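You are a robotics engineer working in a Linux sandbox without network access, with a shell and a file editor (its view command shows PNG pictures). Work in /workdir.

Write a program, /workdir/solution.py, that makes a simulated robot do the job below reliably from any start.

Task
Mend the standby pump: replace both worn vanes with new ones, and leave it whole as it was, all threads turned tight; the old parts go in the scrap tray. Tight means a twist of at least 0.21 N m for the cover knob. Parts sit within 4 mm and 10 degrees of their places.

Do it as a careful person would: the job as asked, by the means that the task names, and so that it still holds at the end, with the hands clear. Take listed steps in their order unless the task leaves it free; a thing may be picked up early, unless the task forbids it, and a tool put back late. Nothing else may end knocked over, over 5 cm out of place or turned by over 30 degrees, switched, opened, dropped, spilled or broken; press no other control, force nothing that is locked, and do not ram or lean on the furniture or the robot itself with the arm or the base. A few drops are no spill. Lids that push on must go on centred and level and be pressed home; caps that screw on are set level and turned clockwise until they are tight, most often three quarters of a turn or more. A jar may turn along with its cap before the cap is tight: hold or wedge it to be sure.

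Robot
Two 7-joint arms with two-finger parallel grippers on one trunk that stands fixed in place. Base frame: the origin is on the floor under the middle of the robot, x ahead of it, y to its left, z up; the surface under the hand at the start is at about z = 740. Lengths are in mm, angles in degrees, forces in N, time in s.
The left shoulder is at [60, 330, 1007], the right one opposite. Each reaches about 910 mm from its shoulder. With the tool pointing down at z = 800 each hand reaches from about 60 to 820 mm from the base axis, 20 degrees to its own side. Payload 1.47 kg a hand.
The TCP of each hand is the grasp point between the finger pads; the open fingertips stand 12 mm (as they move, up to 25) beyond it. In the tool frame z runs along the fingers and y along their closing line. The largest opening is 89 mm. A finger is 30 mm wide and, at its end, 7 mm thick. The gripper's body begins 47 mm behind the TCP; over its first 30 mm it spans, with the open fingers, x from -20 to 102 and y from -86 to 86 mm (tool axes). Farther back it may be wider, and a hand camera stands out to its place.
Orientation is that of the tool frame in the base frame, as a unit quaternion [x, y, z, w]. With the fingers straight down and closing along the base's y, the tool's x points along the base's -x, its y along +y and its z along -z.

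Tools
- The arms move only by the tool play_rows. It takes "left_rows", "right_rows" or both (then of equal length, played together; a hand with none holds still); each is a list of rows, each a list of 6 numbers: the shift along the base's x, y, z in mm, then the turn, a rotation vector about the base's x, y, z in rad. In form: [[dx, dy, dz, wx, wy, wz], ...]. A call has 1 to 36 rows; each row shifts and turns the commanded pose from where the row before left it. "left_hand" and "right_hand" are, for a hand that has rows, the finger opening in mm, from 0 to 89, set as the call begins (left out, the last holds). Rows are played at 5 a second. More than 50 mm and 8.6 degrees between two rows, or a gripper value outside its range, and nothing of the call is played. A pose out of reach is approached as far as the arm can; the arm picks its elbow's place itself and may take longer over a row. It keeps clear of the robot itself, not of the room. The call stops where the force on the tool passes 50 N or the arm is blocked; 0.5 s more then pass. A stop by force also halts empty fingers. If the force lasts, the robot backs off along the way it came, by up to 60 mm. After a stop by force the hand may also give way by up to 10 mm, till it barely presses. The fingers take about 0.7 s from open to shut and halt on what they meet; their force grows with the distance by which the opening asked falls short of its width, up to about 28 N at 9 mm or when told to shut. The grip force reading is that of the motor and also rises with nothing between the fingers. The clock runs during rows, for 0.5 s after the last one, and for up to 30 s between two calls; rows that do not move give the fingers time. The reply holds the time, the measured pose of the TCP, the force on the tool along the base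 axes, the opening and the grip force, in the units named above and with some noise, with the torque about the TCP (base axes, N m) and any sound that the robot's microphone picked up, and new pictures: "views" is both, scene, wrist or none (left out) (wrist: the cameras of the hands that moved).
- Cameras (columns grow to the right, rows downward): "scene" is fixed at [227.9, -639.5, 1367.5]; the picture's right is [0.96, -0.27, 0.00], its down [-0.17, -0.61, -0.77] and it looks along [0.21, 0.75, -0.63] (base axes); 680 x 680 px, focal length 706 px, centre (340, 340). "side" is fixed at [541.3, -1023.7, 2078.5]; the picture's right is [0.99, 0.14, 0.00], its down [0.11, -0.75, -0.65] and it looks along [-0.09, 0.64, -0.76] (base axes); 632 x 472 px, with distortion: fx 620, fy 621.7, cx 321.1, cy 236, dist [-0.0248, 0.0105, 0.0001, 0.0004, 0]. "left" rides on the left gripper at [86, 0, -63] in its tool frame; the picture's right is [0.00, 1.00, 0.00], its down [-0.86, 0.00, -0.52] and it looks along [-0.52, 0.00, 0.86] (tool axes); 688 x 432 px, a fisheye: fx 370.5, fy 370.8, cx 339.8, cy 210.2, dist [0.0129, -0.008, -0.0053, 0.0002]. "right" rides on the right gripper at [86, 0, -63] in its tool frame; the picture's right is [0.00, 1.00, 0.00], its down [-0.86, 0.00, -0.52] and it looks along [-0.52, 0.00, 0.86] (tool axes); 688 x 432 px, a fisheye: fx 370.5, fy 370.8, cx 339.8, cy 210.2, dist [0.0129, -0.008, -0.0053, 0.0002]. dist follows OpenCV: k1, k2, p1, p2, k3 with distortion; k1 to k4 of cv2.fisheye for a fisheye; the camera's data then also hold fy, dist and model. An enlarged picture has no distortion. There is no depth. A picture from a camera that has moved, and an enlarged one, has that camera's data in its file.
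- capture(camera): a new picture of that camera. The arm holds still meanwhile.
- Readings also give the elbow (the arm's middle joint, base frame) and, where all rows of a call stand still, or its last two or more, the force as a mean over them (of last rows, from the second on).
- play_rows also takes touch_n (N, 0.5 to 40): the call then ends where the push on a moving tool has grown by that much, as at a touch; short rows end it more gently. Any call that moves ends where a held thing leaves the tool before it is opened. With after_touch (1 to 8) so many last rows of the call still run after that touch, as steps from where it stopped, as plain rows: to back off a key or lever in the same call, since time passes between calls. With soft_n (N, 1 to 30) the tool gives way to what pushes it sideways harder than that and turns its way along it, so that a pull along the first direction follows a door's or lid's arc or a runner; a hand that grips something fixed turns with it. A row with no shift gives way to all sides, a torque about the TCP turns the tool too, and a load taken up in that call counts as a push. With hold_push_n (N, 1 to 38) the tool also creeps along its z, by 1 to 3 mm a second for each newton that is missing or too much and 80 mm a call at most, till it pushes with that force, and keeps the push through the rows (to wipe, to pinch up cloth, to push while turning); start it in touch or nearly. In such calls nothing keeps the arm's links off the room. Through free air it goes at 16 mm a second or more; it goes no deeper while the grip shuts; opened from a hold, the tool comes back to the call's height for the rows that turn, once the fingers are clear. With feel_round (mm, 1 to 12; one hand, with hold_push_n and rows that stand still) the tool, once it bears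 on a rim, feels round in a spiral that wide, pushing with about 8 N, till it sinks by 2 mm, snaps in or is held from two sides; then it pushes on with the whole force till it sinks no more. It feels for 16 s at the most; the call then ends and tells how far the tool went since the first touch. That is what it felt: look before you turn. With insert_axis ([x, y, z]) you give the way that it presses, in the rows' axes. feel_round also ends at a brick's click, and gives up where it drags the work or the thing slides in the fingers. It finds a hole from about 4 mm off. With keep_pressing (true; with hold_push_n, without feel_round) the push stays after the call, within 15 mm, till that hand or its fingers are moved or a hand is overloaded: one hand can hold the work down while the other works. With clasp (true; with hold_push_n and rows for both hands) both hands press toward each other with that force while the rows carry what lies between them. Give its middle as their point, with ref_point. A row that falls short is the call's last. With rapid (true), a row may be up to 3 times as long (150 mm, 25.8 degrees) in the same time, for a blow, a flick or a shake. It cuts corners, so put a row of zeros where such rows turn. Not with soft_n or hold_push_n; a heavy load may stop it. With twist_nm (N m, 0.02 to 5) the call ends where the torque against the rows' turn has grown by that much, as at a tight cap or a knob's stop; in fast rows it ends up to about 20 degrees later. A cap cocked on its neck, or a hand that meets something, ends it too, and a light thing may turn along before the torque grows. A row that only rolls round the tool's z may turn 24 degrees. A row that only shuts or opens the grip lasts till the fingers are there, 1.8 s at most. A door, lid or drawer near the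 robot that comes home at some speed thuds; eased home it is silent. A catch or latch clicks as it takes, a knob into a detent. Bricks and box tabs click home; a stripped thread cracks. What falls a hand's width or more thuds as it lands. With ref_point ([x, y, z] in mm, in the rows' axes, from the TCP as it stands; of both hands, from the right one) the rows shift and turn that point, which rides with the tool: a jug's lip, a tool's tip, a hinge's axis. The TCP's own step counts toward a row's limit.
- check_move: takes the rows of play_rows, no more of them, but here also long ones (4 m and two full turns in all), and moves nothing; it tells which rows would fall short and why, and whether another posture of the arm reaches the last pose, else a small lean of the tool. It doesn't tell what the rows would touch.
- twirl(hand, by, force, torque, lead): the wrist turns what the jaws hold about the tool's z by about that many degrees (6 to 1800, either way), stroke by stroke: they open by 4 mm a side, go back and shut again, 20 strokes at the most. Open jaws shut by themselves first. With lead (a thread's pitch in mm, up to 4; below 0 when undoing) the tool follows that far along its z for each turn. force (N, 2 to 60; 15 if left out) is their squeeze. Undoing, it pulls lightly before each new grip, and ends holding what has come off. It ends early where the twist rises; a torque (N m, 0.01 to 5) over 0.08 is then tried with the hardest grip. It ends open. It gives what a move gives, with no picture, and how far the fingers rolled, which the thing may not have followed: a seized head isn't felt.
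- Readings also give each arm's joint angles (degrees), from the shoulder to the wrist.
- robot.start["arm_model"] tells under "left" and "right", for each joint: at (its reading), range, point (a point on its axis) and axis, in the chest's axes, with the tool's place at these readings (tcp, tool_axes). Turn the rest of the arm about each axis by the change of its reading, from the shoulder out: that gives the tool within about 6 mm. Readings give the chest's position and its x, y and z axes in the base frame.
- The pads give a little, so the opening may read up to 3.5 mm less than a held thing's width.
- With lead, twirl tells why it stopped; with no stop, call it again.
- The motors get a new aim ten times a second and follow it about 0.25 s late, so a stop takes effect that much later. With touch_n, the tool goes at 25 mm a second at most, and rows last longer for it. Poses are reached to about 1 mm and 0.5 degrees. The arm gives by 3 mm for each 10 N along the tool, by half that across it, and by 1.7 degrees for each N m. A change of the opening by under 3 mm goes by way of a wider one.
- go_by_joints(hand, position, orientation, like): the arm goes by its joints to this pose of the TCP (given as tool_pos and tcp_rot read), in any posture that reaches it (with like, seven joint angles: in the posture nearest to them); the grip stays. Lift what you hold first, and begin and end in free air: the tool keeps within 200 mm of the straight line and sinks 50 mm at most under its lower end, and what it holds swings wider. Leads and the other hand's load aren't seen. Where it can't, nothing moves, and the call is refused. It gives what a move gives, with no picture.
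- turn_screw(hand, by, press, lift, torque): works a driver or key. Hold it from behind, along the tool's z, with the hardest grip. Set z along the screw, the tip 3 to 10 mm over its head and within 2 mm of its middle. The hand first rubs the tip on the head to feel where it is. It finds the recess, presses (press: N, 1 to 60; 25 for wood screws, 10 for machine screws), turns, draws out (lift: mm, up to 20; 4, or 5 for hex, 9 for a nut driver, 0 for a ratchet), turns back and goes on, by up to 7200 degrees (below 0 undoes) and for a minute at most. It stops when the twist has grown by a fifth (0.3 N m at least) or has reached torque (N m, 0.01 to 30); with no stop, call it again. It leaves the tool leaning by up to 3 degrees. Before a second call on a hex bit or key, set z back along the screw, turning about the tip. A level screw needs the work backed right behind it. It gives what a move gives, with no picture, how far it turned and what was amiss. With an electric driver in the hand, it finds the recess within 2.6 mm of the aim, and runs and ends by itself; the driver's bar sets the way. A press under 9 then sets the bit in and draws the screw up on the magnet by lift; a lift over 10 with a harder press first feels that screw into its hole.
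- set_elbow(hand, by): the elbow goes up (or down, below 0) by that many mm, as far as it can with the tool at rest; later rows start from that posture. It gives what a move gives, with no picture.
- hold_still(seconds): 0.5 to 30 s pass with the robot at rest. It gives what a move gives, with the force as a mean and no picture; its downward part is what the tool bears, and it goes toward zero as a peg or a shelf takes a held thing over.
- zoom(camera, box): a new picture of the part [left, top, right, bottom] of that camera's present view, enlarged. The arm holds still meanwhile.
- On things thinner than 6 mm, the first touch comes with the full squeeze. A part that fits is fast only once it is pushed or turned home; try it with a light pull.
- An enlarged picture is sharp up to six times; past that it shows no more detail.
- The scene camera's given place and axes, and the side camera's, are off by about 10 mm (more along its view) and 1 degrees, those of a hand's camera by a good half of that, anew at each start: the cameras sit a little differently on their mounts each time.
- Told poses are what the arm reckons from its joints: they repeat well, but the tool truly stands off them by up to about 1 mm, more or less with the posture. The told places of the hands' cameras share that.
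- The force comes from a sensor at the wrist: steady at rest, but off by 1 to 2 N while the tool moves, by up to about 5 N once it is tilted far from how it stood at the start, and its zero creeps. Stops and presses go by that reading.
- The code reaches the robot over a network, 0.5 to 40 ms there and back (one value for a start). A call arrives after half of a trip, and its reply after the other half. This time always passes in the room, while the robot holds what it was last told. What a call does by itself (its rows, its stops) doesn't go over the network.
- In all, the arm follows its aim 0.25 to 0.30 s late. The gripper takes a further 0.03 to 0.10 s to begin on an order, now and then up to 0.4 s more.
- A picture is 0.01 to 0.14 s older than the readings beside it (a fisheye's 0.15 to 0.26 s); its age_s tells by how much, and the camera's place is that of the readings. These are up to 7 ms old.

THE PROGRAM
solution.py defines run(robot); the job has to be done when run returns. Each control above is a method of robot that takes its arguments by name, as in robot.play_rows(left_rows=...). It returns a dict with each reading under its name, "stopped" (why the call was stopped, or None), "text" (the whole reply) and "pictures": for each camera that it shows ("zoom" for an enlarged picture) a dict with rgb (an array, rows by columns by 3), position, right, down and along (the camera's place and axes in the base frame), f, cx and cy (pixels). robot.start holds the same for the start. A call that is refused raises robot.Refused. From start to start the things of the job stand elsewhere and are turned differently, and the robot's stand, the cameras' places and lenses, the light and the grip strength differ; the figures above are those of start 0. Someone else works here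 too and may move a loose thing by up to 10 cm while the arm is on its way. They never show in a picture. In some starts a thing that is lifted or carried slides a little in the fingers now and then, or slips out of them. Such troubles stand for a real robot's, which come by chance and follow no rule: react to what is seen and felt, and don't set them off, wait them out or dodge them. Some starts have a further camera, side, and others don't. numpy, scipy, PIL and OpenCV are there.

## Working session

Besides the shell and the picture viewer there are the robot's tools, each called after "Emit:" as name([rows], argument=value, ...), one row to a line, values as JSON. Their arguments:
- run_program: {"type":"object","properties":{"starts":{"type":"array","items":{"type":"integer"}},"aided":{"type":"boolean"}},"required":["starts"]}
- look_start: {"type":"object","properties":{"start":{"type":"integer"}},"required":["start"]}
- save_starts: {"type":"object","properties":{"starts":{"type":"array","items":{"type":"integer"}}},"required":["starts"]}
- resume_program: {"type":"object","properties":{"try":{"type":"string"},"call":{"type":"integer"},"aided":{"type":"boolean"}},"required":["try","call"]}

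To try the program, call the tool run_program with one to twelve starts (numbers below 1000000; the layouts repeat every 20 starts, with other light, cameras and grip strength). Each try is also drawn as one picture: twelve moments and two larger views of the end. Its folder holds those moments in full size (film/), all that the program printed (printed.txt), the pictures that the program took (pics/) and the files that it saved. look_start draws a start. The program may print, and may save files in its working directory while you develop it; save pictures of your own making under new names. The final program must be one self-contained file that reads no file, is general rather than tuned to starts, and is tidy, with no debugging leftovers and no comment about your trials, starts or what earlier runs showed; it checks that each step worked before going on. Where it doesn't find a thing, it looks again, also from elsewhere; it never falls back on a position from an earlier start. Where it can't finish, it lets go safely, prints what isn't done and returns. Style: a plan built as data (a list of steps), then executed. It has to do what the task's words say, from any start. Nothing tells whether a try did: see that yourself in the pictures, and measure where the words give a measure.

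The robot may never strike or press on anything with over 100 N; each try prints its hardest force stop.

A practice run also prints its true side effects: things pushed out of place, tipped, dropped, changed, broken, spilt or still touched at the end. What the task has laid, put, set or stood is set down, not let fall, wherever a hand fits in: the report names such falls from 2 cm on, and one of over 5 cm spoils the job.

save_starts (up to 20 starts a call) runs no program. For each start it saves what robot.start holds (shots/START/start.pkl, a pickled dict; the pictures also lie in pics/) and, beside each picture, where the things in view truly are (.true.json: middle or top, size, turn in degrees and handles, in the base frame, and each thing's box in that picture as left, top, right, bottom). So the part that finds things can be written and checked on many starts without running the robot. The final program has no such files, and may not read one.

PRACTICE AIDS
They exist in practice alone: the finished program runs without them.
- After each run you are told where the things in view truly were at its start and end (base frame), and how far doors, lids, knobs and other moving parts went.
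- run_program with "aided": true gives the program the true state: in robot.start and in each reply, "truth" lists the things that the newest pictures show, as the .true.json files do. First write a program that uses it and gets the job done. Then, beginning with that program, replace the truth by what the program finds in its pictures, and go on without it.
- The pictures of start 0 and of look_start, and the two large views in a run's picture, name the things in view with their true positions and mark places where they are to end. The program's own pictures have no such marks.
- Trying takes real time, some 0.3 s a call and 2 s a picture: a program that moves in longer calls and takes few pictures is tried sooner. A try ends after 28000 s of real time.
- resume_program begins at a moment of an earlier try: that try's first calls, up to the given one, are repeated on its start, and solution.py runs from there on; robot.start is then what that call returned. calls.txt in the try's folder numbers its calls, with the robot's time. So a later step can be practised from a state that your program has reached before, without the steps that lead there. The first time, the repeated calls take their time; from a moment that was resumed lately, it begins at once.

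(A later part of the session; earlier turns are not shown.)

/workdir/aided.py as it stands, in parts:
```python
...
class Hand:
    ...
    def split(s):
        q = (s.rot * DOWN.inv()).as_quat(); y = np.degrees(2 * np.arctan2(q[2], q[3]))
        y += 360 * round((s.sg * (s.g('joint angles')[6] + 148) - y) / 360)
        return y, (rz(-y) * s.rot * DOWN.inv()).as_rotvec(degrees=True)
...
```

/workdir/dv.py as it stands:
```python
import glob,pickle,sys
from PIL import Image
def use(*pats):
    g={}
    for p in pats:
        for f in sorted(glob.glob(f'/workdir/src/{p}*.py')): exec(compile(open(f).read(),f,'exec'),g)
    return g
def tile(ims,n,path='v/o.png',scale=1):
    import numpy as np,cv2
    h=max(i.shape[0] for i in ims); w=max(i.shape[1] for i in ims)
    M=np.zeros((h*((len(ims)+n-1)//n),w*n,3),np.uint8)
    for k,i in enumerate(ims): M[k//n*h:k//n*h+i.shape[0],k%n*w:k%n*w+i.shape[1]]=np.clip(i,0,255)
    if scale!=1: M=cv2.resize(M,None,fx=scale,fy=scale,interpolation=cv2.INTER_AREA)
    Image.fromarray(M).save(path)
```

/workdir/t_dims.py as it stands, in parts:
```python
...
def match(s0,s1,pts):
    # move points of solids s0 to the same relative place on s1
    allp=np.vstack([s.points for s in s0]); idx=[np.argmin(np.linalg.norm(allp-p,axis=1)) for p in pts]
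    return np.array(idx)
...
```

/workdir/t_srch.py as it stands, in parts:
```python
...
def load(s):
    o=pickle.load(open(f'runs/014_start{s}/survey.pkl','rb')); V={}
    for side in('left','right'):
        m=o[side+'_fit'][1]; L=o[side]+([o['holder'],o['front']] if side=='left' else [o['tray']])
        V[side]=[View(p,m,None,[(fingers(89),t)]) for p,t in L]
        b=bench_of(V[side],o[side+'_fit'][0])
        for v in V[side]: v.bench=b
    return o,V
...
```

Emit:
run_program(starts=[101,102,103,104,105,106,107,108,109,111,112,114])

```text
start 101: the program ran to its end; ended at 1329 s after 397 calls; force stops 0; side effects: none; picture: runs/026_start101/film.png
truly, at the start (base frame, mm): pump cover middle [420.0, 10.0, 821.0], turned -90.0 degrees; carbon vane middle [410.0, 260.0, 762.0], turned 0.0 degrees; carbon vane middle [410.0, 200.0, 762.0], turned 0.0 degrees; cover knob middle [420.0, 92.0, 824.0], turned -90.0 degrees; cover knob middle [420.0, -72.0, 824.0], turned -90.0 degrees; scrap tray top [388.0, -236.0, 744.0], turned -85.0 degrees; scrap tray middle [388.0, -236.0, 752.0], turned -85.0 degrees
truly, at the end (base frame, mm): pump cover middle [420.0, 10.0, 821.0], turned -90.0 degrees; carbon vane middle [398.0, 27.0, 795.0], turned 135.0 degrees; carbon vane middle [442.0, 26.0, 795.0], turned 45.0 degrees; cover knob middle [420.0, 92.0, 824.0], turned 163.0 degrees; cover knob middle [420.0, -72.0, 824.0], turned 124.0 degrees; worn vane middle [390.0, -211.0, 746.0], turned 97.0 degrees; worn vane middle [386.0, -260.0, 746.0], turned 94.0 degrees; scrap tray top [388.0, -236.0, 744.0], turned -85.0 degrees; tin middle [300.0, -420.0, 749.0], turned -115.0 degrees; loupe middle [390.0, -425.0, 749.0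], turned -90.0 degrees; tin middle [480.0, -415.0, 749.0], turned -81.0 degrees; scrap tray middle [388.0, -236.0, 752.0], turned -85.0 degrees
The pump is mended.

start 102: the program ran to its end; ended at 1569 s after 539 calls; force stops 0; side effects: none; picture: runs/026_start102/film.png
truly, at the start (base frame, mm): pump cover middle [420.0, 10.0, 821.0], turned -90.0 degrees; carbon vane middle [410.0, 260.0, 762.0], turned 0.0 degrees; carbon vane middle [410.0, 200.0, 762.0], turned 0.0 degrees; cover knob middle [420.0, 92.0, 824.0], turned -90.0 degrees; cover knob middle [420.0, -72.0, 824.0], turned -90.0 degrees; scrap tray top [469.0, -253.0, 744.0], turned -88.0 degrees; scrap tray middle [469.0, -253.0, 752.0], turned -88.0 degrees
truly, at the end (base frame, mm): pump cover middle [420.0, 10.0, 821.0], turned -90.0 degrees; carbon vane middle [398.0, 28.0, 795.0], turned -44.0 degrees; carbon vane middle [443.0, 28.0, 795.0], turned 45.0 degrees; cover knob middle [420.0, 92.0, 824.0], turned -117.0 degrees; cover knob middle [420.0, -72.0, 824.0], turned 132.0 degrees; worn vane middle [466.0, -229.0, 746.0], turned 92.0 degrees; worn vane middle [471.0, -277.0, 746.0], turned 92.0 degrees; scrap tray top [470.0, -253.0, 744.0], turned -88.0 degrees; tin middle [300.0, -420.0, 749.0], turned -115.0 degrees; loupe middle [390.0, -425.0, 749.0], turned -90.0 degrees; tin middle [480.0, -415.0, 749.0], turned -81.0 degrees; scrap tray middle [470.0, -253.0, 752.0], turned -88.0 degrees
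trouble while trying to fit the second new vane: the second new vane slipped out of the left hand
trouble while trying to fit the second new vane: the second new vane does not go down into its seat
trouble while trying to screw the right knob tight: the right knob is not where it was
The pump is mended.

start 103: the program ran to its end; ended at 1625 s after 540 calls; force stops 0; side effects: none; picture: runs/026_start103/film.png
truly, at the start (base frame, mm): pump cover middle [420.0, 10.0, 821.0], turned -90.0 degrees; carbon vane middle [410.0, 260.0, 762.0], turned 0.0 degrees; carbon vane middle [410.0, 200.0, 762.0], turned 0.0 degrees; cover knob middle [420.0, 92.0, 824.0], turned -90.0 degrees; cover knob middle [420.0, -72.0, 824.0], turned -90.0 degrees; scrap tray top [522.0, -214.0, 744.0], turned -72.0 degrees; scrap tray middle [522.0, -214.0, 752.0], turned -72.0 degrees; leaflet middle [743.0, -28.0, 873.0], turned -91.0 degrees; tin middle [480.0, -415.0, 749.0], turned -81.0 degrees; loupe middle [390.0, -425.0, 749.0], turned -90.0 degrees; tin middle [300.0, -420.0, 749.0], turned -115.0 degrees
truly, at the end (base frame, mm): pump cover middle [421.0, 10.0, 821.0], turned -90.0 degrees; carbon vane middle [398.0, 26.0, 795.0], turned -45.0 degrees; carbon vane middle [442.0, 27.0, 795.0], turned 45.0 degrees; cover knob middle [420.0, 92.0, 824.0], turned 161.0 degrees; cover knob middle [420.0, -72.0, 824.0], turned 135.0 degrees; worn vane middle [530.0, -236.0, 746.0], turned 107.0 degrees; worn vane middle [516.0, -190.0, 746.0], turned 108.0 degrees; scrap tray top [523.0, -214.0, 744.0], turned -72.0 degrees; tin middle [300.0, -420.0, 749.0], turned -115.0 degrees; loupe middle [390.0, -425.0, 749.0], turned -90.0 degrees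; tin middle [480.0, -415.0, 749.0], turned -81.0 degrees
trouble while trying to fit the first new vane: the first new vane slipped out of the left hand
trouble while trying to fit the second new vane: the second new vane slipped out of the left hand
trouble while trying to put the cover back: the cover slipped out of the left hand
The pump is mended.

start 104: the program ran to its end; ended at 1319 s after 401 calls; force stops 0; side effects: none; picture: runs/026_start104/film.png
truly, at the start (base frame, mm): pump cover middle [420.0, 10.0, 821.0], turned -90.0 degrees; carbon vane middle [410.0, 260.0, 762.0], turned 0.0 degrees; carbon vane middle [410.0, 200.0, 762.0], turned 0.0 degrees; cover knob middle [420.0, 92.0, 824.0], turned -90.0 degrees; cover knob middle [420.0, -72.0, 824.0], turned -90.0 degrees; scrap tray top [454.0, -204.0, 744.0], turned -90.0 degrees; scrap tray middle [454.0, -204.0, 752.0], turned -90.0 degrees; loupe middle [390.0, -425.0, 749.0], turned -90.0 degrees; tin middle [300.0, -420.0, 749.0], turned -115.0 degrees; tin middle [480.0, -415.0, 749.0], turned -81.0 degrees
truly, at the end (base frame, mm): pump cover middle [421.0, 9.0, 821.0], turned -90.0 degrees; carbon vane middle [398.0, 27.0, 795.0], turned 135.0 degrees; carbon vane middle [443.0, 28.0, 795.0], turned 45.0 degrees; cover knob middle [420.0, 92.0, 824.0], turned 160.0 degrees; cover knob middle [420.0, -72.0, 824.0], turned -121.0 degrees; worn vane middle [451.0, -230.0, 746.0], turned 89.0 degrees; worn vane middle [459.0, -180.0, 746.0], turned 91.0 degrees; scrap tray top [455.0, -205.0, 744.0], turned -90.0 degrees; tin middle [300.0, -420.0, 749.0], turned -115.0 degrees; loupe middle [390.0, -425.0, 749.0], turned -90.0 degrees; tin middle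 [480.0, -415.0, 749.0], turned -81.0 degrees
The pump is mended.

start 105: the program ran to its end; ended at 1349 s after 400 calls; force stops 0; side effects: none; picture: runs/026_start105/film.png
truly, at the start (base frame, mm): pump cover middle [420.0, 10.0, 821.0], turned -90.0 degrees; carbon vane middle [410.0, 260.0, 762.0], turned 0.0 degrees; carbon vane middle [410.0, 200.0, 762.0], turned 0.0 degrees; cover knob middle [420.0, 92.0, 824.0], turned -90.0 degrees; cover knob middle [420.0, -72.0, 824.0], turned -90.0 degrees; scrap tray top [478.0, -217.0, 744.0], turned -121.0 degrees; scrap tray middle [478.0, -217.0, 752.0], turned -121.0 degrees
truly, at the end (base frame, mm): pump cover middle [421.0, 11.0, 821.0], turned -90.0 degrees; carbon vane middle [398.0, 27.0, 795.0], turned 135.0 degrees; carbon vane middle [442.0, 27.0, 795.0], turned 46.0 degrees; cover knob middle [420.0, 92.0, 824.0], turned 161.0 degrees; cover knob middle [420.0, -72.0, 824.0], turned 120.0 degrees; worn vane middle [488.0, -194.0, 746.0], turned 60.0 degrees; worn vane middle [469.0, -239.0, 746.0], turned -121.0 degrees; scrap tray top [478.0, -217.0, 744.0], turned -121.0 degrees; tin middle [300.0, -420.0, 749.0], turned -115.0 degrees; loupe middle [390.0, -425.0, 749.0], turned -90.0 degrees; tin middle [480.0, -415.0, 749.0], turned -81.0 degrees
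The pump is mended.

start 106: the program ran to its end; ended at 1409 s after 453 calls; force stops 0; side effects: none; picture: runs/026_start106/film.png
truly, at the start (base frame, mm): pump cover middle [470.0, 110.0, 821.0], turned -90.0 degrees; carbon vane middle [460.0, 360.0, 762.0], turned 0.0 degrees; carbon vane middle [460.0, 300.0, 762.0], turned 0.0 degrees; cover knob middle [470.0, 192.0, 824.0], turned -90.0 degrees; cover knob middle [470.0, 28.0, 824.0], turned -90.0 degrees; scrap tray top [379.0, -132.0, 744.0], turned -106.0 degrees; scrap tray middle [379.0, -132.0, 752.0], turned -106.0 degrees; tin middle [530.0, -315.0, 749.0], turned -81.0 degrees; loupe middle [440.0, -325.0, 749.0], turned -90.0 degrees; tin middle [350.0, -320.0, 749.0], turned -115.0 degrees; leaflet middle [795.0, 151.0, 873.0], turned -83.0 degrees
truly, at the end (base frame, mm): pump cover middle [471.0, 110.0, 821.0], turned -90.0 degrees; carbon vane middle [448.0, 127.0, 795.0], turned 135.0 degrees; carbon vane middle [492.0, 127.0, 795.0], turned 45.0 degrees; cover knob middle [470.0, 192.0, 824.0], turned 163.0 degrees; cover knob middle [470.0, 28.0, 824.0], turned -141.0 degrees; worn vane middle [390.0, -112.0, 746.0], turned 75.0 degrees; worn vane middle [371.0, -155.0, 746.0], turned 73.0 degrees; scrap tray top [379.0, -133.0, 744.0], turned -106.0 degrees; tin middle [350.0, -320.0, 749.0], turned -115.0 degrees; loupe middle [440.0, -325.0, 749.0], turned -90.0 degrees; tin middle [530.0, -315.0, 749.0], turned -81.0 degrees
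trouble while trying to set the cover aside: the cover slipped out of the left hand
trouble while trying to set the cover aside: the cover slipped out of the left hand
The pump is mended.

start 107: the program ran to its end; ended at 1432 s after 432 calls; force stops 1, the hardest at 55 N; side effects: none; picture: runs/026_start107/film.png
truly, at the start (base frame, mm): pump cover middle [420.0, -40.0, 821.0], turned -90.0 degrees; carbon vane middle [410.0, 210.0, 762.0], turned 0.0 degrees; carbon vane middle [410.0, 150.0, 762.0], turned 0.0 degrees; cover knob middle [420.0, 42.0, 824.0], turned -90.0 degrees; cover knob middle [420.0, -122.0, 824.0], turned -90.0 degrees; scrap tray top [527.0, -305.0, 744.0], turned -118.0 degrees; leaflet middle [760.0, -28.0, 873.0], turned -88.0 degrees; scrap tray middle [527.0, -305.0, 752.0], turned -118.0 degrees
truly, at the end (base frame, mm): pump cover middle [420.0, -40.0, 821.0], turned -90.0 degrees; carbon vane middle [399.0, -23.0, 795.0], turned 135.0 degrees; carbon vane middle [443.0, -23.0, 795.0], turned 45.0 degrees; cover knob middle [420.0, 42.0, 824.0], turned 129.0 degrees; cover knob middle [420.0, -122.0, 824.0], turned 114.0 degrees; worn vane middle [539.0, -282.0, 746.0], turned 62.0 degrees; worn vane middle [516.0, -327.0, 746.0], turned -117.0 degrees; scrap tray top [528.0, -305.0, 744.0], turned -118.0 degrees; tin middle [300.0, -470.0, 749.0], turned -115.0 degrees; loupe middle [390.0, -475.0, 749.0], turned -90.0 degrees; tin middle [480.0, -465.0, 749.0], turned -81.0 degrees
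trouble while trying to put the cover back: the cover slipped out of the left hand
The pump is mended.

start 108: the program ran to its end; ended at 1349 s after 415 calls; force stops 0; side effects: none; picture: runs/026_start108/film.png
truly, at the start (base frame, mm): pump cover middle [420.0, 10.0, 821.0], turned -90.0 degrees; carbon vane middle [410.0, 260.0, 762.0], turned 0.0 degrees; carbon vane middle [410.0, 200.0, 762.0], turned 0.0 degrees; cover knob middle [420.0, 92.0, 824.0], turned -90.0 degrees; cover knob middle [420.0, -72.0, 824.0], turned -90.0 degrees; scrap tray top [432.0, -197.0, 744.0], turned -107.0 degrees; scrap tray middle [432.0, -197.0, 752.0], turned -107.0 degrees; leaflet middle [752.0, 24.0, 873.0], turned -93.0 degrees
truly, at the end (base frame, mm): pump cover middle [421.0, 9.0, 821.0], turned -90.0 degrees; carbon vane middle [398.0, 27.0, 795.0], turned 135.0 degrees; carbon vane middle [442.0, 27.0, 795.0], turned 45.0 degrees; cover knob middle [420.0, 92.0, 824.0], turned -103.0 degrees; cover knob middle [420.0, -72.0, 824.0], turned 158.0 degrees; worn vane middle [436.0, -171.0, 746.0], turned 73.0 degrees; worn vane middle [423.0, -219.0, 746.0], turned -108.0 degrees; scrap tray top [433.0, -197.0, 744.0], turned -107.0 degrees; tin middle [300.0, -420.0, 749.0], turned -115.0 degrees; loupe middle [390.0, -425.0, 749.0], turned -90.0 degrees; tin middle [480.0, -415.0, 749.0], turned -81.0 degrees
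The pump is mended.

start 109: the program ran to its end; ended at 1361 s after 396 calls; force stops 0; side effects: none; picture: runs/026_start109/film.png
truly, at the start (base frame, mm): pump cover middle [420.0, 10.0, 821.0], turned -90.0 degrees; carbon vane middle [410.0, 260.0, 762.0], turned 0.0 degrees; carbon vane middle [410.0, 200.0, 762.0], turned 0.0 degrees; cover knob middle [420.0, 92.0, 824.0], turned -90.0 degrees; cover knob middle [420.0, -72.0, 824.0], turned -90.0 degrees; scrap tray top [519.0, -258.0, 744.0], turned -127.0 degrees; scrap tray middle [519.0, -258.0, 752.0], turned -127.0 degrees
truly, at the end (base frame, mm): pump cover middle [420.0, 10.0, 821.0], turned -90.0 degrees; carbon vane middle [398.0, 27.0, 795.0], turned 136.0 degrees; carbon vane middle [442.0, 28.0, 795.0], turned 46.0 degrees; cover knob middle [420.0, 92.0, 824.0], turned 163.0 degrees; cover knob middle [420.0, -72.0, 824.0], turned 133.0 degrees; worn vane middle [504.0, -276.0, 746.0], turned 53.0 degrees; worn vane middle [532.0, -237.0, 746.0], turned -127.0 degrees; scrap tray top [520.0, -258.0, 744.0], turned -127.0 degrees; tin middle [300.0, -420.0, 749.0], turned -115.0 degrees; loupe middle [390.0, -425.0, 749.0], turned -90.0 degrees; tin middle [480.0, -415.0, 749.0], turned -81.0 degrees
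The pump is mended.

start 111: the program ran to its end; ended at 1298 s after 391 calls; force stops 0; side effects: none; picture: runs/026_start111/film.png
truly, at the start (base frame, mm): pump cover middle [420.0, 110.0, 821.0], turned -90.0 degrees; carbon vane middle [410.0, 360.0, 762.0], turned 0.0 degrees; carbon vane middle [410.0, 300.0, 762.0], turned 0.0 degrees; cover knob middle [420.0, 192.0, 824.0], turned -90.0 degrees; cover knob middle [420.0, 28.0, 824.0], turned -90.0 degrees; scrap tray top [436.0, -86.0, 744.0], turned 6.0 degrees; scrap tray middle [436.0, -86.0, 752.0], turned 6.0 degrees; tin middle [480.0, -315.0, 749.0], turned -81.0 degrees; loupe middle [390.0, -325.0, 749.0], turned -90.0 degrees; purple ink can middle [800.0, -260.0, 786.0], turned -80.0 degrees; leaflet middle [758.0, 192.0, 873.0], turned -88.0 degrees; tin middle [300.0, -320.0, 749.0], turned -115.0 degrees
truly, at the end (base frame, mm): pump cover middle [421.0, 110.0, 821.0], turned -90.0 degrees; carbon vane middle [397.0, 128.0, 795.0], turned 136.0 degrees; carbon vane middle [443.0, 128.0, 795.0], turned 45.0 degrees; cover knob middle [420.0, 192.0, 824.0], turned 162.0 degrees; cover knob middle [420.0, 28.0, 824.0], turned -104.0 degrees; worn vane middle [412.0, -85.0, 746.0], turned 7.0 degrees; worn vane middle [459.0, -82.0, 746.0], turned -173.0 degrees; scrap tray top [436.0, -87.0, 744.0], turned 6.0 degrees; tin middle [300.0, -320.0, 749.0], turned -115.0 degrees; loupe middle [390.0, -325.0, 749.0], turned -90.0 degrees; tin middle [480.0, -315.0, 749.0], turned -81.0 degrees
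The pump is mended.

start 112: the program ran to its end; ended at 1524 s after 496 calls; force stops 0; side effects: none; picture: runs/026_start112/film.png
truly, at the start (base frame, mm): pump cover middle [470.0, 110.0, 821.0], turned -90.0 degrees; carbon vane middle [460.0, 360.0, 762.0], turned 0.0 degrees; carbon vane middle [460.0, 300.0, 762.0], turned 0.0 degrees; cover knob middle [470.0, 192.0, 824.0], turned -90.0 degrees; cover knob middle [470.0, 28.0, 824.0], turned -90.0 degrees; scrap tray top [435.0, -71.0, 744.0], turned 2.0 degrees; scrap tray middle [435.0, -71.0, 752.0], turned 2.0 degrees; leaflet middle [802.0, 83.0, 873.0], turned -88.0 degrees; tin middle [530.0, -315.0, 749.0], turned -81.0 degrees; loupe middle [440.0, -325.0, 749.0], turned -90.0 degrees; tin middle [350.0, -320.0, 749.0], turned -115.0 degrees
truly, at the end (base frame, mm): pump cover middle [471.0, 111.0, 821.0], turned -90.0 degrees; carbon vane middle [448.0, 127.0, 795.0], turned 136.0 degrees; carbon vane middle [492.0, 127.0, 795.0], turned 46.0 degrees; cover knob middle [470.0, 192.0, 824.0], turned 159.0 degrees; cover knob middle [470.0, 28.0, 824.0], turned -135.0 degrees; worn vane middle [461.0, -66.0, 746.0], turned -177.0 degrees; worn vane middle [410.0, -78.0, 746.0], turned -178.0 degrees; scrap tray top [436.0, -72.0, 744.0], turned 2.0 degrees; tin middle [350.0, -320.0, 749.0], turned -115.0 degrees; loupe middle [440.0, -325.0, 749.0], turned -90.0 degrees; tin middle [530.0, -315.0, 749.0], turned -81.0 degrees
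trouble while trying to fit the second new vane: the second new vane slipped out of the left hand
trouble while trying to fit the second new vane: the second new vane slipped out of the left hand
trouble while trying to put the cover back: the cover slipped out of the left hand
The pump is mended.

start 114: the program ran to its end; ended at 1462 s after 449 calls; force stops 0; side effects: none; picture: runs/026_start114/film.png
truly, at the start (base frame, mm): pump cover middle [420.0, -90.0, 821.0], turned -90.0 degrees; carbon vane middle [410.0, 160.0, 762.0], turned 0.0 degrees; carbon vane middle [410.0, 100.0, 762.0], turned 0.0 degrees; cover knob middle [420.0, -8.0, 824.0], turned -90.0 degrees; cover knob middle [420.0, -172.0, 824.0], turned -90.0 degrees; scrap tray top [536.0, -324.0, 744.0], turned -123.0 degrees; scrap tray middle [536.0, -324.0, 752.0], turned -123.0 degrees; leaflet middle [747.0, -95.0, 873.0], turned -92.0 degrees; tin middle [480.0, -515.0, 749.0], turned -81.0 degrees; loupe middle [390.0, -525.0, 749.0], turned -90.0 degrees; tin middle [300.0, -520.0, 749.0], turned -115.0 degrees
truly, at the end (base frame, mm): pump cover middle [420.0, -90.0, 821.0], turned -90.0 degrees; carbon vane middle [398.0, -73.0, 795.0], turned 135.0 degrees; carbon vane middle [442.0, -73.0, 795.0], turned 45.0 degrees; cover knob middle [420.0, -8.0, 824.0], turned -106.0 degrees; cover knob middle [420.0, -172.0, 824.0], turned 116.0 degrees; worn vane middle [547.0, -301.0, 746.0], turned 58.0 degrees; worn vane middle [521.0, -342.0, 746.0], turned -122.0 degrees; scrap tray top [537.0, -324.0, 744.0], turned -123.0 degrees; tin middle [300.0, -520.0, 749.0], turned -115.0 degrees; loupe middle [390.0, -525.0, 749.0], turned -90.0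 degrees; tin middle [480.0, -515.0, 749.0], turned -81.0 degrees; scrap tray middle [537.0, -324.0, 752.0], turned -123.0 degrees
trouble while trying to put the cover back: the cover is not where it was
The pump is mended.
```

```bash
cd /workdir; cat runs/026_start107/printed.txt; grep -v -E "play_rows$|zoom$|check_move$|capture$" runs/026_start107/calls.txt | cut -c1-220 | tail -40; grep -ih "crack\|sound\|thud" runs/025_*/log.txt | sed -E 's/.*(sound[^,]*)/\1/' | cut -c1-100 | sort | uniq -c | sort -rn | head
```

```text
trouble while trying to put the cover back: the cover slipped out of the left hand
The pump is mended.
42 83.8 s go_by_joints
53 99.3 s go_by_joints
74 131.3 s go_by_joints
81 193.4 s twirl
84 253.0 s twirl
87 312.4 s twirl
90 328.7 s twirl
108 414.8 s twirl
111 473.9 s twirl
114 533.5 s twirl
117 550.1 s twirl
154 615.4 s go_by_joints
255 833.2 s go_by_joints
357 1051.9 s twirl
360 1100.3 s twirl
363 1148.5 s twirl
366 1167.7 s twirl
391 1252.1 s twirl
394 1301.1 s twirl
397 1349.9 s twirl
400 1368.8 s twirl
```

```bash
cd /workdir; for r in 025_start10 025_start18; do grep -B12 -A14 "not where it was" runs/$r/log.txt | sed -E "s/ +/ /g; s/\[ /[/g" | cut -c1-170; echo; done
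```

```text
 #440 t1267.0 3 l [362.3 -154.3 796.7 134.8 0.1 49.6] F[0.6 1.3 2.5] op31.9 
 #441 t1269.7 16 l [361.8 -154.6 770.3 134.9 0.1 49.7] F[0.4 1.7 3.5] op31.9 J[44 44 28 131 36 -50 -27] {'touch_n': 3} stopped in row 11 (left hand): the force on the too
 #442 t1271.2 4 l [361.8 -154.6 770.3 134.9 0.1 49.7] F[0.4 1.4 3. ] op46.4 {'left_hand': 47} 
 #443 t1272.8 5 l [343.4 -134.7 793.5 134.9 0.1 49.7] F[0.3 1.4 3.1] op46.4 
 refit [85] KNOB_KIND sup 0.74 at [363.8 -154.9 757.5] tilt 96.7 yaw 50.1 | err [-1.2 0.1 2.5] true tilt 84 yaw 44.0 (0.2s)
 plan_move right knob 24x24 -> NONE (0.1s)
 #445 t1279.6 28 l [278.9 470.1 1052.2 135. -0.3 0. ] F[0.5 0.7 0.2] op46.4 J[4 -49 -23 139 -18 88 -56] 
 plan_move right knob 24x24 -> NONE (0.2s)
 plan_move right knob 298x312 -> right w32 o47 c119 pick [379.8 -171.8 767. -46.6 -0.1 55. ] place [355.2 -146.4 784. -45. -0. -41.7] (2.0s)
 #448 t1289.2 36 r [391.8 -211.6 940.9 -61.3 -0.1 51.1] F[0.9 -0.3 0.8] op47.1 J[94 -83 -80 131 -29 79 -77] {'right_hand': 47} 
 #449 t1291.6 9 r [399.5 -192.1 787.3 -46.6 0. 55. ] F[0.5 -0.6 1. ] op47.1 J[108 -90 -101 120 -40 80 -94] {'right_hand': 47} 
 refit [86] KNOB_KIND sup 0.41 at [364.9 -154.8 757.5] tilt 96.7 yaw 51.0 | err [-0.1 0.2 2.5] true tilt 84 yaw 44.0 (0.3s)
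TROUBLE the right knob is not where it was (real 1801s)
 #451 t1295.3 13 r [399.4 -192.6 1001.5 -46.6 0. 55. ] F[0.6 -0.3 1. ] op47.1 J[109 -81 -76 115 -21 93 -82] 
 #452 t1298.6 go_by_joints r [399.8 -192.8 1001.5 -46.8 -0.3 55. ] F[0.6 -0.5 1. ] op47.1 J[-22 7 20 113 34 102 -140] {'position': [399.4, -192.6, 1001.5], 'orientation':
 #454 t1302.2 15 r [345. -142.8 880.6 -34.8 0.1 -7.9] F[0.8 -0.2 0.3] op47.1 J[-9 -28 47 152 18 46 -123] 
 #457 t1306.2 17 r [383.4 -143.9 880.6 -150.1 0.2 -8.2] F[0.4 -0.3 0.3] op47.1 J[-51 -26 77 135 27 63 -22] 
 #460 t1310.2 17 r [364.9 -177.3 880.8 -264.9 0.1 -7.9] F[0.7 0. 0.2] op47.1 J[-51 -53 67 148 59 74 63] 
 polish [87] KNOB_KIND sup 0.79 at [364.2 -154.5 754.8] tilt 84.7 yaw 39.4 | err [-0.8 0.5 -0.2] true tilt 84 yaw 44.0 (0.2s)
 #462 t1313.6 3 r [364.9 -177.3 880.8 -264.8 0. -7.9] F[0.8 0. 0.4] op47.1 
 #463 t1315.3 go_by_joints r [365.1 -177.3 881.3 -264.7 0.4 -7.9] F[0.8 0.1 0.5] op47.1 J[-1 -21 23 152 22 48 92] {'position': [364.9, -177.3, 880.8], 'orientation': [0.7
 #465 t1316.7 4 r [363.4 -152. 843.9 -264.8 0. -7.9] F[0.6 -0.1 0.4] op47.1 
 #468 t1320.7 17 r [362.8 -155.4 844.1 -150.1 -0.3 -7.9] F[0.3 -0.3 0.3] op47.1 J[9 -6 21 144 3 50 -2] 
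 #471 t1324.7 17 r [365.3 -155.1 844.1 -34.9 -0.2 -7.9] F[0.9 -0.2 0.1] op47.1 J[20 -13 13 154 -8 36 -106] 
 polish [88] KNOB_KIND sup 0.83 at [364.2 -154.7 755. ] tilt 84.3 yaw 39.3 | err [-0.8 0.3 0. ] true tilt 84 yaw 44.0 (0.4s)
 plan_move right knob 24x24 -> NONE (0.3s)
 #473 t1332.3 19 r [279.5 -469.9 1063.2 -35. -0. 0. ] F[0.4 -0.2 0.4] op47.1 J[4 -49 -23 136 -17 90 -156] 

 #444 t1203.1 3 l [419.6 94. 856.2 269.9 0.1 -0.1] F[0.7 -1.9 -0.8] op47.3 
 #445 t1245.3 twirl l [420.3 92.1 853.6 89.8 0.8 -0.5] F[0.1 -1.9 -0.7] op47.3 J[15 3 18 134 -1 44 -56] {'by': 720, 'lead': 1.25, 'torque': 0.3} fingers rolled: 720.0
 #446 t1250.9 25 l [420.2 94. 853.5 269.8 -0.2 0.2] F[0.4 -1.9 -0.6] op47.3 J[20 2 14 134 -1 43 124] 
 #447 t1252.0 3 l [420.2 94. 853.5 269.8 -0.2 0.2] F[0.1 -1.7 -0.7] op47.3 
 #448 t1264.4 twirl l [420.5 94.4 853.5 254.4 0.1 -0.1] F[0.1 -1.7 -0.5] op47.3 J[19 2 14 135 -1 43 108] {'by': 720, 'lead': 1.25, 'torque': 0.3} the twist at the wrist r
 #449 t1265.9 5 l [420.3 94.6 889.6 254.4 0.1 -0.1] F[0.4 -1.8 -0.5] op47.3 
 refit [91] KNOB_KIND sup 0.80 at [420.8 93.2 825.1] tilt 0.0 yaw 0.6 | err [0.8 1.2 1.1] true tilt 0 yaw 11.0 (0.3s)
STEP 17 screw the right knob tight call 450 real 1890s
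 plan_move right knob 24x24 -> right w32 o47 c0 pick [422. -135.4 792.7 -149.6 -0.4 0.2] place [419.7 -71.3 861.5 -150.1 -0. 0. ] (0.9s)
 #453 t1271.0 19 l [280. 470.7 1051.8 254.4 0.1 -0.1] F[0.1 -2. -0.4] op47.3 J[0 -48 -21 139 -15 87 60] 
 #454 t1277.7 30 r [421. -135.9 829. -149.4 -0.2 0.3] F[0.4 -1.1 0.6] op46.9 J[50 2 -22 140 2 38 -4] {'right_hand': 47} 
 refit [92] KNOB_KIND sup 0.01 at [422. -135.4 762.7] tilt 0.4 yaw -179.6 | err [66. 18.6 0.7] true tilt 0 yaw -92.0 (0.2s)
TROUBLE the right knob is not where it was (real 1905s)
 #457 t1282.9 20 r [403.6 -122.4 880.4 -35. -0.1 -7.8] F[0.4 -1. 0.2] op46.9 J[60 -8 -26 141 -16 45 -99] 
 #460 t1286.8 17 r [441. -123.9 880.3 -149.9 0.2 -8.1] F[0.2 -1. 0.4] op46.9 J[52 6 -24 124 2 58 -3] 
 #463 t1290.9 17 r [423.9 -156.6 881. -264.8 0.1 -8.1] F[0.3 -0.8 0.1] op46.9 J[51 -8 -28 141 6 44 104] 
 polish [93] KNOB_KIND sup 0.02 at [422.4 -135. 762. ] tilt 0.0 yaw -179.6 | err [66.4 19. 0. ] true tilt 0 yaw -92.0 (0.4s)
 polish [94] KNOB_KIND sup 0.04 at [420.6 -71.7 824. ] tilt 0.0 yaw 0.1 | err [64.6 82.3 62. ] true tilt 0 yaw -92.0 (0.3s)
 polish [95] KNOB_KIND sup 0.03 at [420.8 -71.8 830. ] tilt 0.0 yaw -0.1 | err [64.8 82.2 68. ] true tilt 0 yaw -92.0 (0.3s)
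 polish [96] KNOB_KIND sup 0.77 at [356.1 -153.9 761.9] tilt 0.0 yaw -90.4 | err [0.1 0.1 -0.1] true tilt 0 yaw -92.0 (0.6s)
 #466 t1297.7 5 r [356. -151.4 850.6 -264.8 0.1 -8. ] F[0.2 -1.1 0.3] op46.9 
 #469 t1301.8 17 r [354.9 -154.8 850.4 -150.3 -0.3 -8.1] F[0.2 -1.4 0.6] op46.9 J[68 -10 -37 145 -7 51 6] 
 #472 t1305.8 17 r [357.9 -154. 850.8 -35. -0.2 -7.9] F[0.3 -1.1 0.2] op46.9 J[76 -19 -44 153 -31 43 -88] 
 polish [97] KNOB_KIND sup 0.76 at [356.2 -153.3 762.1] tilt 0.0 yaw -92.8 | err [0.2 0.7 0.1] true tilt 0 yaw -92.0 (0.9s)
 #474 t1310.6 6 r [357. -154.9 923.4 -35. 0.1 -7.9] F[0.3 -0.9 0.4] op46.9 
 #475 t1312.1 go_by_joints r [356.9 -154.4 923.3 -35. 0.1 -7.8] F[0.2 -1. 0.5] op46.9 J[36 -24 -1 148 -10 53 -104] {'position': [357.0, -154.9, 923.4], 'orientation': [0.
 plan_move right knob 24x24 -> right w32 o47 c0 pick [356.2 -153.3 792.1 -152.8 0. -0. ] place [419.7 -71.3 861.5 -150.1 -0. 0. ] (1.1s)
```

```bash
cd /workdir; sed -n '292,345p' runs/026_start107/calls.txt | awk '{printf "%s:%s:%s  ", $1,$2,substr($4,1,5)} END{print ""}'; ls runs/026_start107/pics | grep png | tr '\n' ' '; ls runs/026_start107/film; cat runs/026_start107/pics/$(ls runs/026_start107/pics | grep json | tail -1)
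```

```text
292:899.7:zoom  293:900.4:check  294:900.4:check  295:903.6:play_  296:903.6:captu  297:905.0:play_  298:907.7:play_  299:909.2:play_  300:910.9:play_  301:913.3:play_  302:913.6:check  303:915.8:play_  304:915.8:captu  305:915.8:check  306:923.6:play_  307:924.5:play_  308:924.5:captu  309:924.5:check  310:931.3:play_  311:931.3:captu  312:935.1:check  313:938.1:play_  314:938.1:zoom  315:938.1:check  316:942.8:play_  317:942.8:zoom  318:942.9:check  319:947.6:play_  320:947.6:zoom  321:949.9:check  322:949.9:check  323:954.5:play_  324:954.5:captu  325:955.8:play_  326:958.5:play_  327:960.2:play_  328:962.3:play_  329:968.6:play_  330:968.6:captu  331:969.9:play_  332:974.2:play_  333:976.2:play_  334:977.9:play_  335:977.9:captu  336:978.2:check  337:978.2:check  338:981.0:play_  339:981.0:zoom  340:982.3:play_  341:985.0:play_  342:986.7:play_  343:988.2:play_  344:991.7:play_  345:991.7:zoom  
000_left.png 000_right.png 000_scene.png 000_side.png 001_scene.png 002_right.png 003_left.png 004_side.png 008_right.png 010_right.png 013_right.png 015_right.png 018_right.png 020_right.png 024_left.png 027_left.png 029_left.png 032_left.png 034_left.png 037_left.png 042_zoom.png 046_zoom.png 049_zoom.png 056_zoom.png 059_zoom.png 063_zoom.png 068_zoom.png 072_zoom.png 075_zoom.png 080_zoom.png 084_zoom.png 087_zoom.png 092_zoom.png 115_zoom.png 120_zoom.png 125_zoom.png 146_zoom.png 152_zoom.png 158_left.png 165_left.png 170_left.png 173_zoom.png 176_zoom.png 179_zoom.png 185_zoom.png 192_left.png 200_right.png 205_right.png 208_right.png 211_zoom.png 215_zoom.png 218_zoom.png 225_zoom.png 231_right.png 238_right.png 243_right.png 246_right.png 249_zoom.png 253_zoom.png 256_zoom.png 262_zoom.png 268_zoom.png 271_zoom.png 279_zoom.png 282_zoom.png 286_zoom.png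 293_zoom.png 299_zoom.png 302_zoom.png 311_zoom.png 314_zoom.png 317_zoom.png 320_zoom.png 323_zoom.png 326_zoom.png 330_left.png 338_left.png 343_left.png 346_left.png 349_zoom.png 352_zoom.png 355_zoom.png 359_left.png 365_left.png 371_left.png 375_zoom.png 381_zoom.png 386_zoom.png 388_zoom.png 406_zoom.png 411_zoom.png 417_zoom.png 422_zoom.png 424_zoom.png 443_zoom.png 446_zoom.png 449_zoom.png 452_zoom.png 455_zoom.png 459_zoom.png 462_zoom.png 465_zoom.png 469_zoom.png 472_zoom.png 00_0s.png
01_20s.png
02_51s.png
03_88s.png
04_123s.png
05_253s.png
06_355s.png
07_562s.png
08_700s.png
09_870s.png
10_1148s.png
11_1432s.png
{"position": [519.3, -235.6, 886.8], "right": [0.9992, -0.0405, 0.0045], "down": [-0.0343, -0.7755, 0.6304], "along": [-0.022, -0.6301, -0.7762], "f": 1188.2, "cx": 343.4, "cy": 472.4, "age_s": 0.164}
```

```bash
cd /workdir; python3 - <<'E'
import re
def seq(run,a,b):
    L=[l.split() for l in open(f'runs/{run}/calls.txt') if re.match(r'\s*\d+ ',l)]
    t=[0]+[float(l[1]) for l in L]
    print(run,' '.join(f"{l[0]}{l[3][0] if l[3][0]!='c' else l[3][:2]}{t[i+1]-t[i]:.1f}" for i,l in enumerate(L) if a<=int(l[0])<=b and l[3]!='check_move'))
seq('026_start107',75,432)
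E
head -3 runs/026_start107/calls.txt
```

```text
026_start107 75p2.5 76z0.0 77p1.4 78p3.0 79p1.1 80p1.1 81t53.0 82p5.5 83p1.1 84t53.0 85p5.5 86p1.1 87t52.8 88p5.5 89p1.1 90t9.7 91p2.0 93p3.3 94z0.0 95p1.3 96p2.8 97p2.0 98p1.5 99z0.0 100p4.7 101p7.9 102p1.1 103z0.0 104p1.3 105p2.9 106p1.2 107p1.1 108t52.6 109p5.2 110p1.1 111t52.8 112p5.6 113p1.1 114t52.9 115p5.5 116p1.1 117t10.0 118p2.2 120p3.1 121z0.0 122p1.4 123p2.8 124p1.6 125p1.7 126z0.0 129p5.0 130p8.0 131p1.3 132ca0.0 133p1.4 134p2.9 135p1.6 136p3.1 137p5.6 138ca0.0 139p1.4 140p3.0 141p1.5 142p1.5 143ca0.0 145p3.0 146z0.0 148p4.0 149z0.0 151p4.0 152z0.0 153p2.2 154g1.6 157p7.5 158z0.0 159p1.4 160p2.9 161p1.7 162p3.3 163p5.4 164ca0.0 165p1.2 166p3.0 167p1.6 168p1.7 169p7.4 171p4.4 172ca0.0 174p7.8 175p0.9 176ca0.0 178p6.8 179ca0.0 181p4.1 182z0.1 184p7.7 185p1.6 186z0.0 188p7.4 189z0.0 194p6.7 195z0.0 196p1.4 197p2.7 198p1.5 199p3.5 200p6.3 201ca0.0 202p1.2 203p3.2 204p1.5 205p1.5 207p4.0 208ca0.0 210p7.8 211p0.7 212ca0.0 214p6.6 215ca0.0 217p2.8 218z0.0 220p8.0 221p1.3 222z0.0 224p7.2 225z0.0 228p4.6 229p4.5 230z0.0 231p1.4 232p3.0 233p1.5 234p2.1 235p4.4 236z0.0 238p5.8 239z0.0 240p3.9 241p1.6 242p4.7 243p1.5 244p1.5 246p1.7 247z0.0 249p4.0 250z0.0 252p4.0 253z0.0 254p5.7 255g1.7 258p8.1 259p1.4 260z0.0 261p1.4 262p2.9 263p2.0 264p2.3 265p5.4 266z0.0 268p3.6 269z0.0 270p3.4 271p1.5 272p4.7 273p1.5 274p1.5 276p4.0 277z0.0 279p4.0 280z0.0 282p4.0 283z0.0 285p1.3 286z0.0 288p4.0 289z0.0 291p4.0 292z0.0 295p3.2 296ca0.0 297p1.4 298p2.7 299p1.5 300p1.7 301p2.4 303p2.2 304ca0.0 306p7.8 307p0.9 308ca0.0 310p6.8 311ca0.0 313p3.0 314z0.0 316p4.7 317z0.0 319p4.7 320z0.0 323p4.6 324ca0.0 325p1.3 326p2.7 327p1.7 328p2.1 329p6.3 330ca0.0 331p1.3 332p4.3 333p2.0 334p1.7 335ca0.0 338p2.8 339z0.0 340p1.3 341p2.7 342p1.7 343p1.5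 344p3.5 345z0.0 346p1.4 347p2.7 348p1.6 349p1.7 350z0.0 351p4.4 352z0.0 353p1.4 354p2.9 355p1.2 356p1.1 357t41.8 358p5.5 359p1.2 360t41.7 361p5.6 362p1.1 363t41.5 364p5.5 365p1.2 366t12.5 367p1.5 368z0.0 371p4.8 372p6.7 373z0.0 374p1.3 375p3.0 376p1.5 377p1.7 378p3.2 379z0.0 380p1.3 381p3.0 382p1.5 383p1.6 384z0.0 385p4.5 386z0.0 387p1.4 388p2.9 389p1.2 390p1.1 391t41.8 392p5.5 393p1.1 394t42.4 395p5.6 396p1.1 397t42.1 398p5.5 399p1.1 400t12.3 401p1.5 402z0.0 404p2.1 405z0.0 407p4.8 408z0.0 410p4.7 411z0.0 413p2.8 414z0.0 416p7.7 417p1.5 418z0.0 420p3.9 421z0.0 423p2.6 424z0.0 426p7.8 427p1.3 428z0.0 430p7.2 431z0.0 432p7.2
1 0.1 s capture
2 0.1 s capture
3 0.1 s capture
```

```bash
cd /workdir; python3 - <<'E'
from dv import *
import numpy as np, json
ns=['330_left','338_left','343_left','346_left','359_left','365_left']
ims=[np.array(Image.open(f'runs/026_start107/pics/{n}.png').convert('RGB')) for n in ns]
for n in ns: print(n,json.load(open(f'runs/026_start107/pics/{n}.json'))['position'])
tile([(255*(i/255.)**.7) for i in ims],2)
E
```

```text
330_left [459.4, 200.0, 903.9]
338_left [420.7, 78.4, 928.5]
343_left [523.5, 255.5, 931.3]
346_left [519.1, 24.2, 930.5]
359_left [608.1, 164.7, 904.0]
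365_left [507.2, -38.2, 966.8]
```

View /workdir/v/o.png

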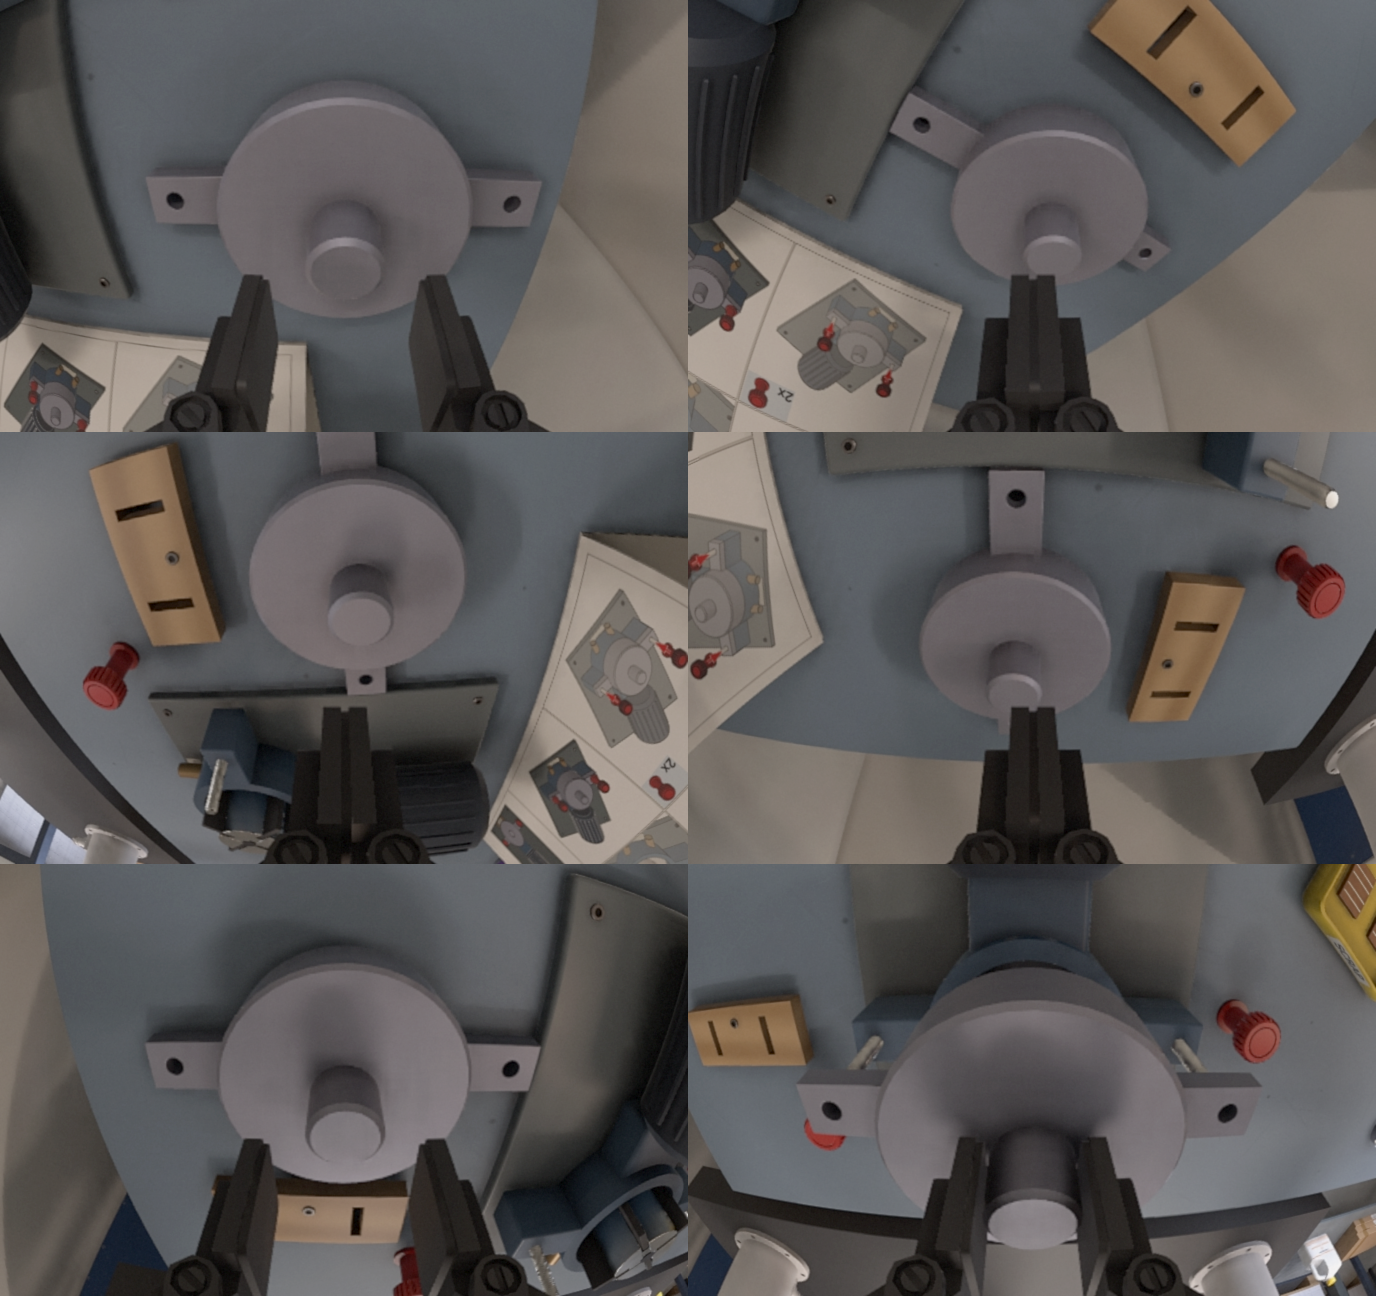

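```bash
cd /workdir; cat > solution.py <<'E'
def run(robot):
    print(robot.start["stopped"]); print(robot.start["text"][:1500])
    print([t for t in robot.start.get("truth", []) if t["name"] == "pump cover"])
E
```

```text
(no output)
```

Emit:
resume_program(try="026_start107", call=301, aided=true)

```text
start 107: the program ran to its end; ended at 913 s after 0 calls; force stops 1, the hardest at 55 N; side effects: none; picture: runs/027_start107/film.png
truly, at the start (base frame, mm): pump cover middle [420.0, -40.0, 821.0], turned -90.0 degrees; carbon vane middle [410.0, 210.0, 762.0], turned 0.0 degrees; carbon vane middle [410.0, 150.0, 762.0], turned 0.0 degrees; cover knob middle [420.0, 42.0, 824.0], turned -90.0 degrees; cover knob middle [420.0, -122.0, 824.0], turned -90.0 degrees; scrap tray top [527.0, -305.0, 744.0], turned -118.0 degrees; leaflet middle [760.0, -28.0, 873.0], turned -88.0 degrees; scrap tray middle [527.0, -305.0, 752.0], turned -118.0 degrees
truly, at the end (base frame, mm): pump cover middle [520.0, 162.0, 773.0], turned -89.0 degrees; carbon vane middle [437.0, -62.0, 795.0], turned -45.0 degrees; carbon vane middle [399.0, -23.0, 795.0], turned 135.0 degrees; carbon vane middle [403.0, -62.0, 795.0], turned -135.0 degrees; carbon vane middle [443.0, -23.0, 795.0], turned 45.0 degrees; cover knob middle [346.0, 104.0, 762.0], turned 148.0 degrees; cover knob middle [421.0, -185.0, 762.0], turned 134.0 degrees; worn vane middle [539.0, -282.0, 746.0], turned 62.0 degrees; worn vane middle [516.0, -327.0, 746.0], turned -117.0 degrees; scrap tray top [528.0, -305.0, 744.0], turned -118.0 degrees; leaflet middle [760.0, -28.0, 873.0], turned -88.0 degrees; tin middle [300.0, -470.0, 749.0], turned -115.0 degrees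; loupe middle [390.0, -475.0, 749.0], turned -90.0 degrees; tin middle [480.0, -465.0, 749.0], turned -81.0 degrees
stopped in row 9 (left hand): the force on the tool passed its limit at 55 N (the readings are from after the stop); the commanded pose is now the measured one
time: 913.3
left_tool_pos: [512.1, 138.2, 848.5]
left_tcp_rot: [-0.02, 0.999, 0.029, 0.01]
left_ft_force: [-0.5, -2.4, -0.8]
left_torque: [0.24, -0.02, 0.01]
left_opening: 0.0
left_grip_force: 22.6
left_joint angles: [20.0, 13.2, 4.3, 121.3, -6.2, 46.1, -149.1]
left_elbow: [169.9, 286.0, 1279.9]
right_tool_pos: [279.6, -470.6, 1124.2]
right_tcp_rot: [-0.5, 0.866, 0.0, 0.0]
right_ft_force: [0.2, -0.8, -0.2]
right_torque: [0.08, 0.05, 0.01]
right_opening: 26.0
right_grip_force: 0.0
right_joint angles: [-38.0, -40.5, 3.3, 125.4, 2.1, 95.0, 84.7]
right_elbow: [-57.0, -234.7, 1264.2]
left joints allow a turn about the tool's z of: [30.0, -360.0]
chest position: [-0.1, -0.5, 1007.0]
chest axes: [[1.0, -0.0002, 0.0001], [0.0002, 1.0, 0.0006], [-0.0001, -0.0006, 1.0]]
stops so far: 1, the hardest at 55 N
stopped in row 9 (left hand): the force on the tool passed its limit at 55 N (the readings are from after the stop); the commanded pose is now the measured one
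[{'name': 'pump cover', 'centre': [520.0, 162.0, 773.0], 'size': [192.0, 106.0, 62.0], 'yaw': -89.0, 'tilt': 2, 'foot_top_z': [740.0, 807.0]}]
```

```bash
cd /workdir; cp fallback_025.py solution.py
```

```text
(no output)
```

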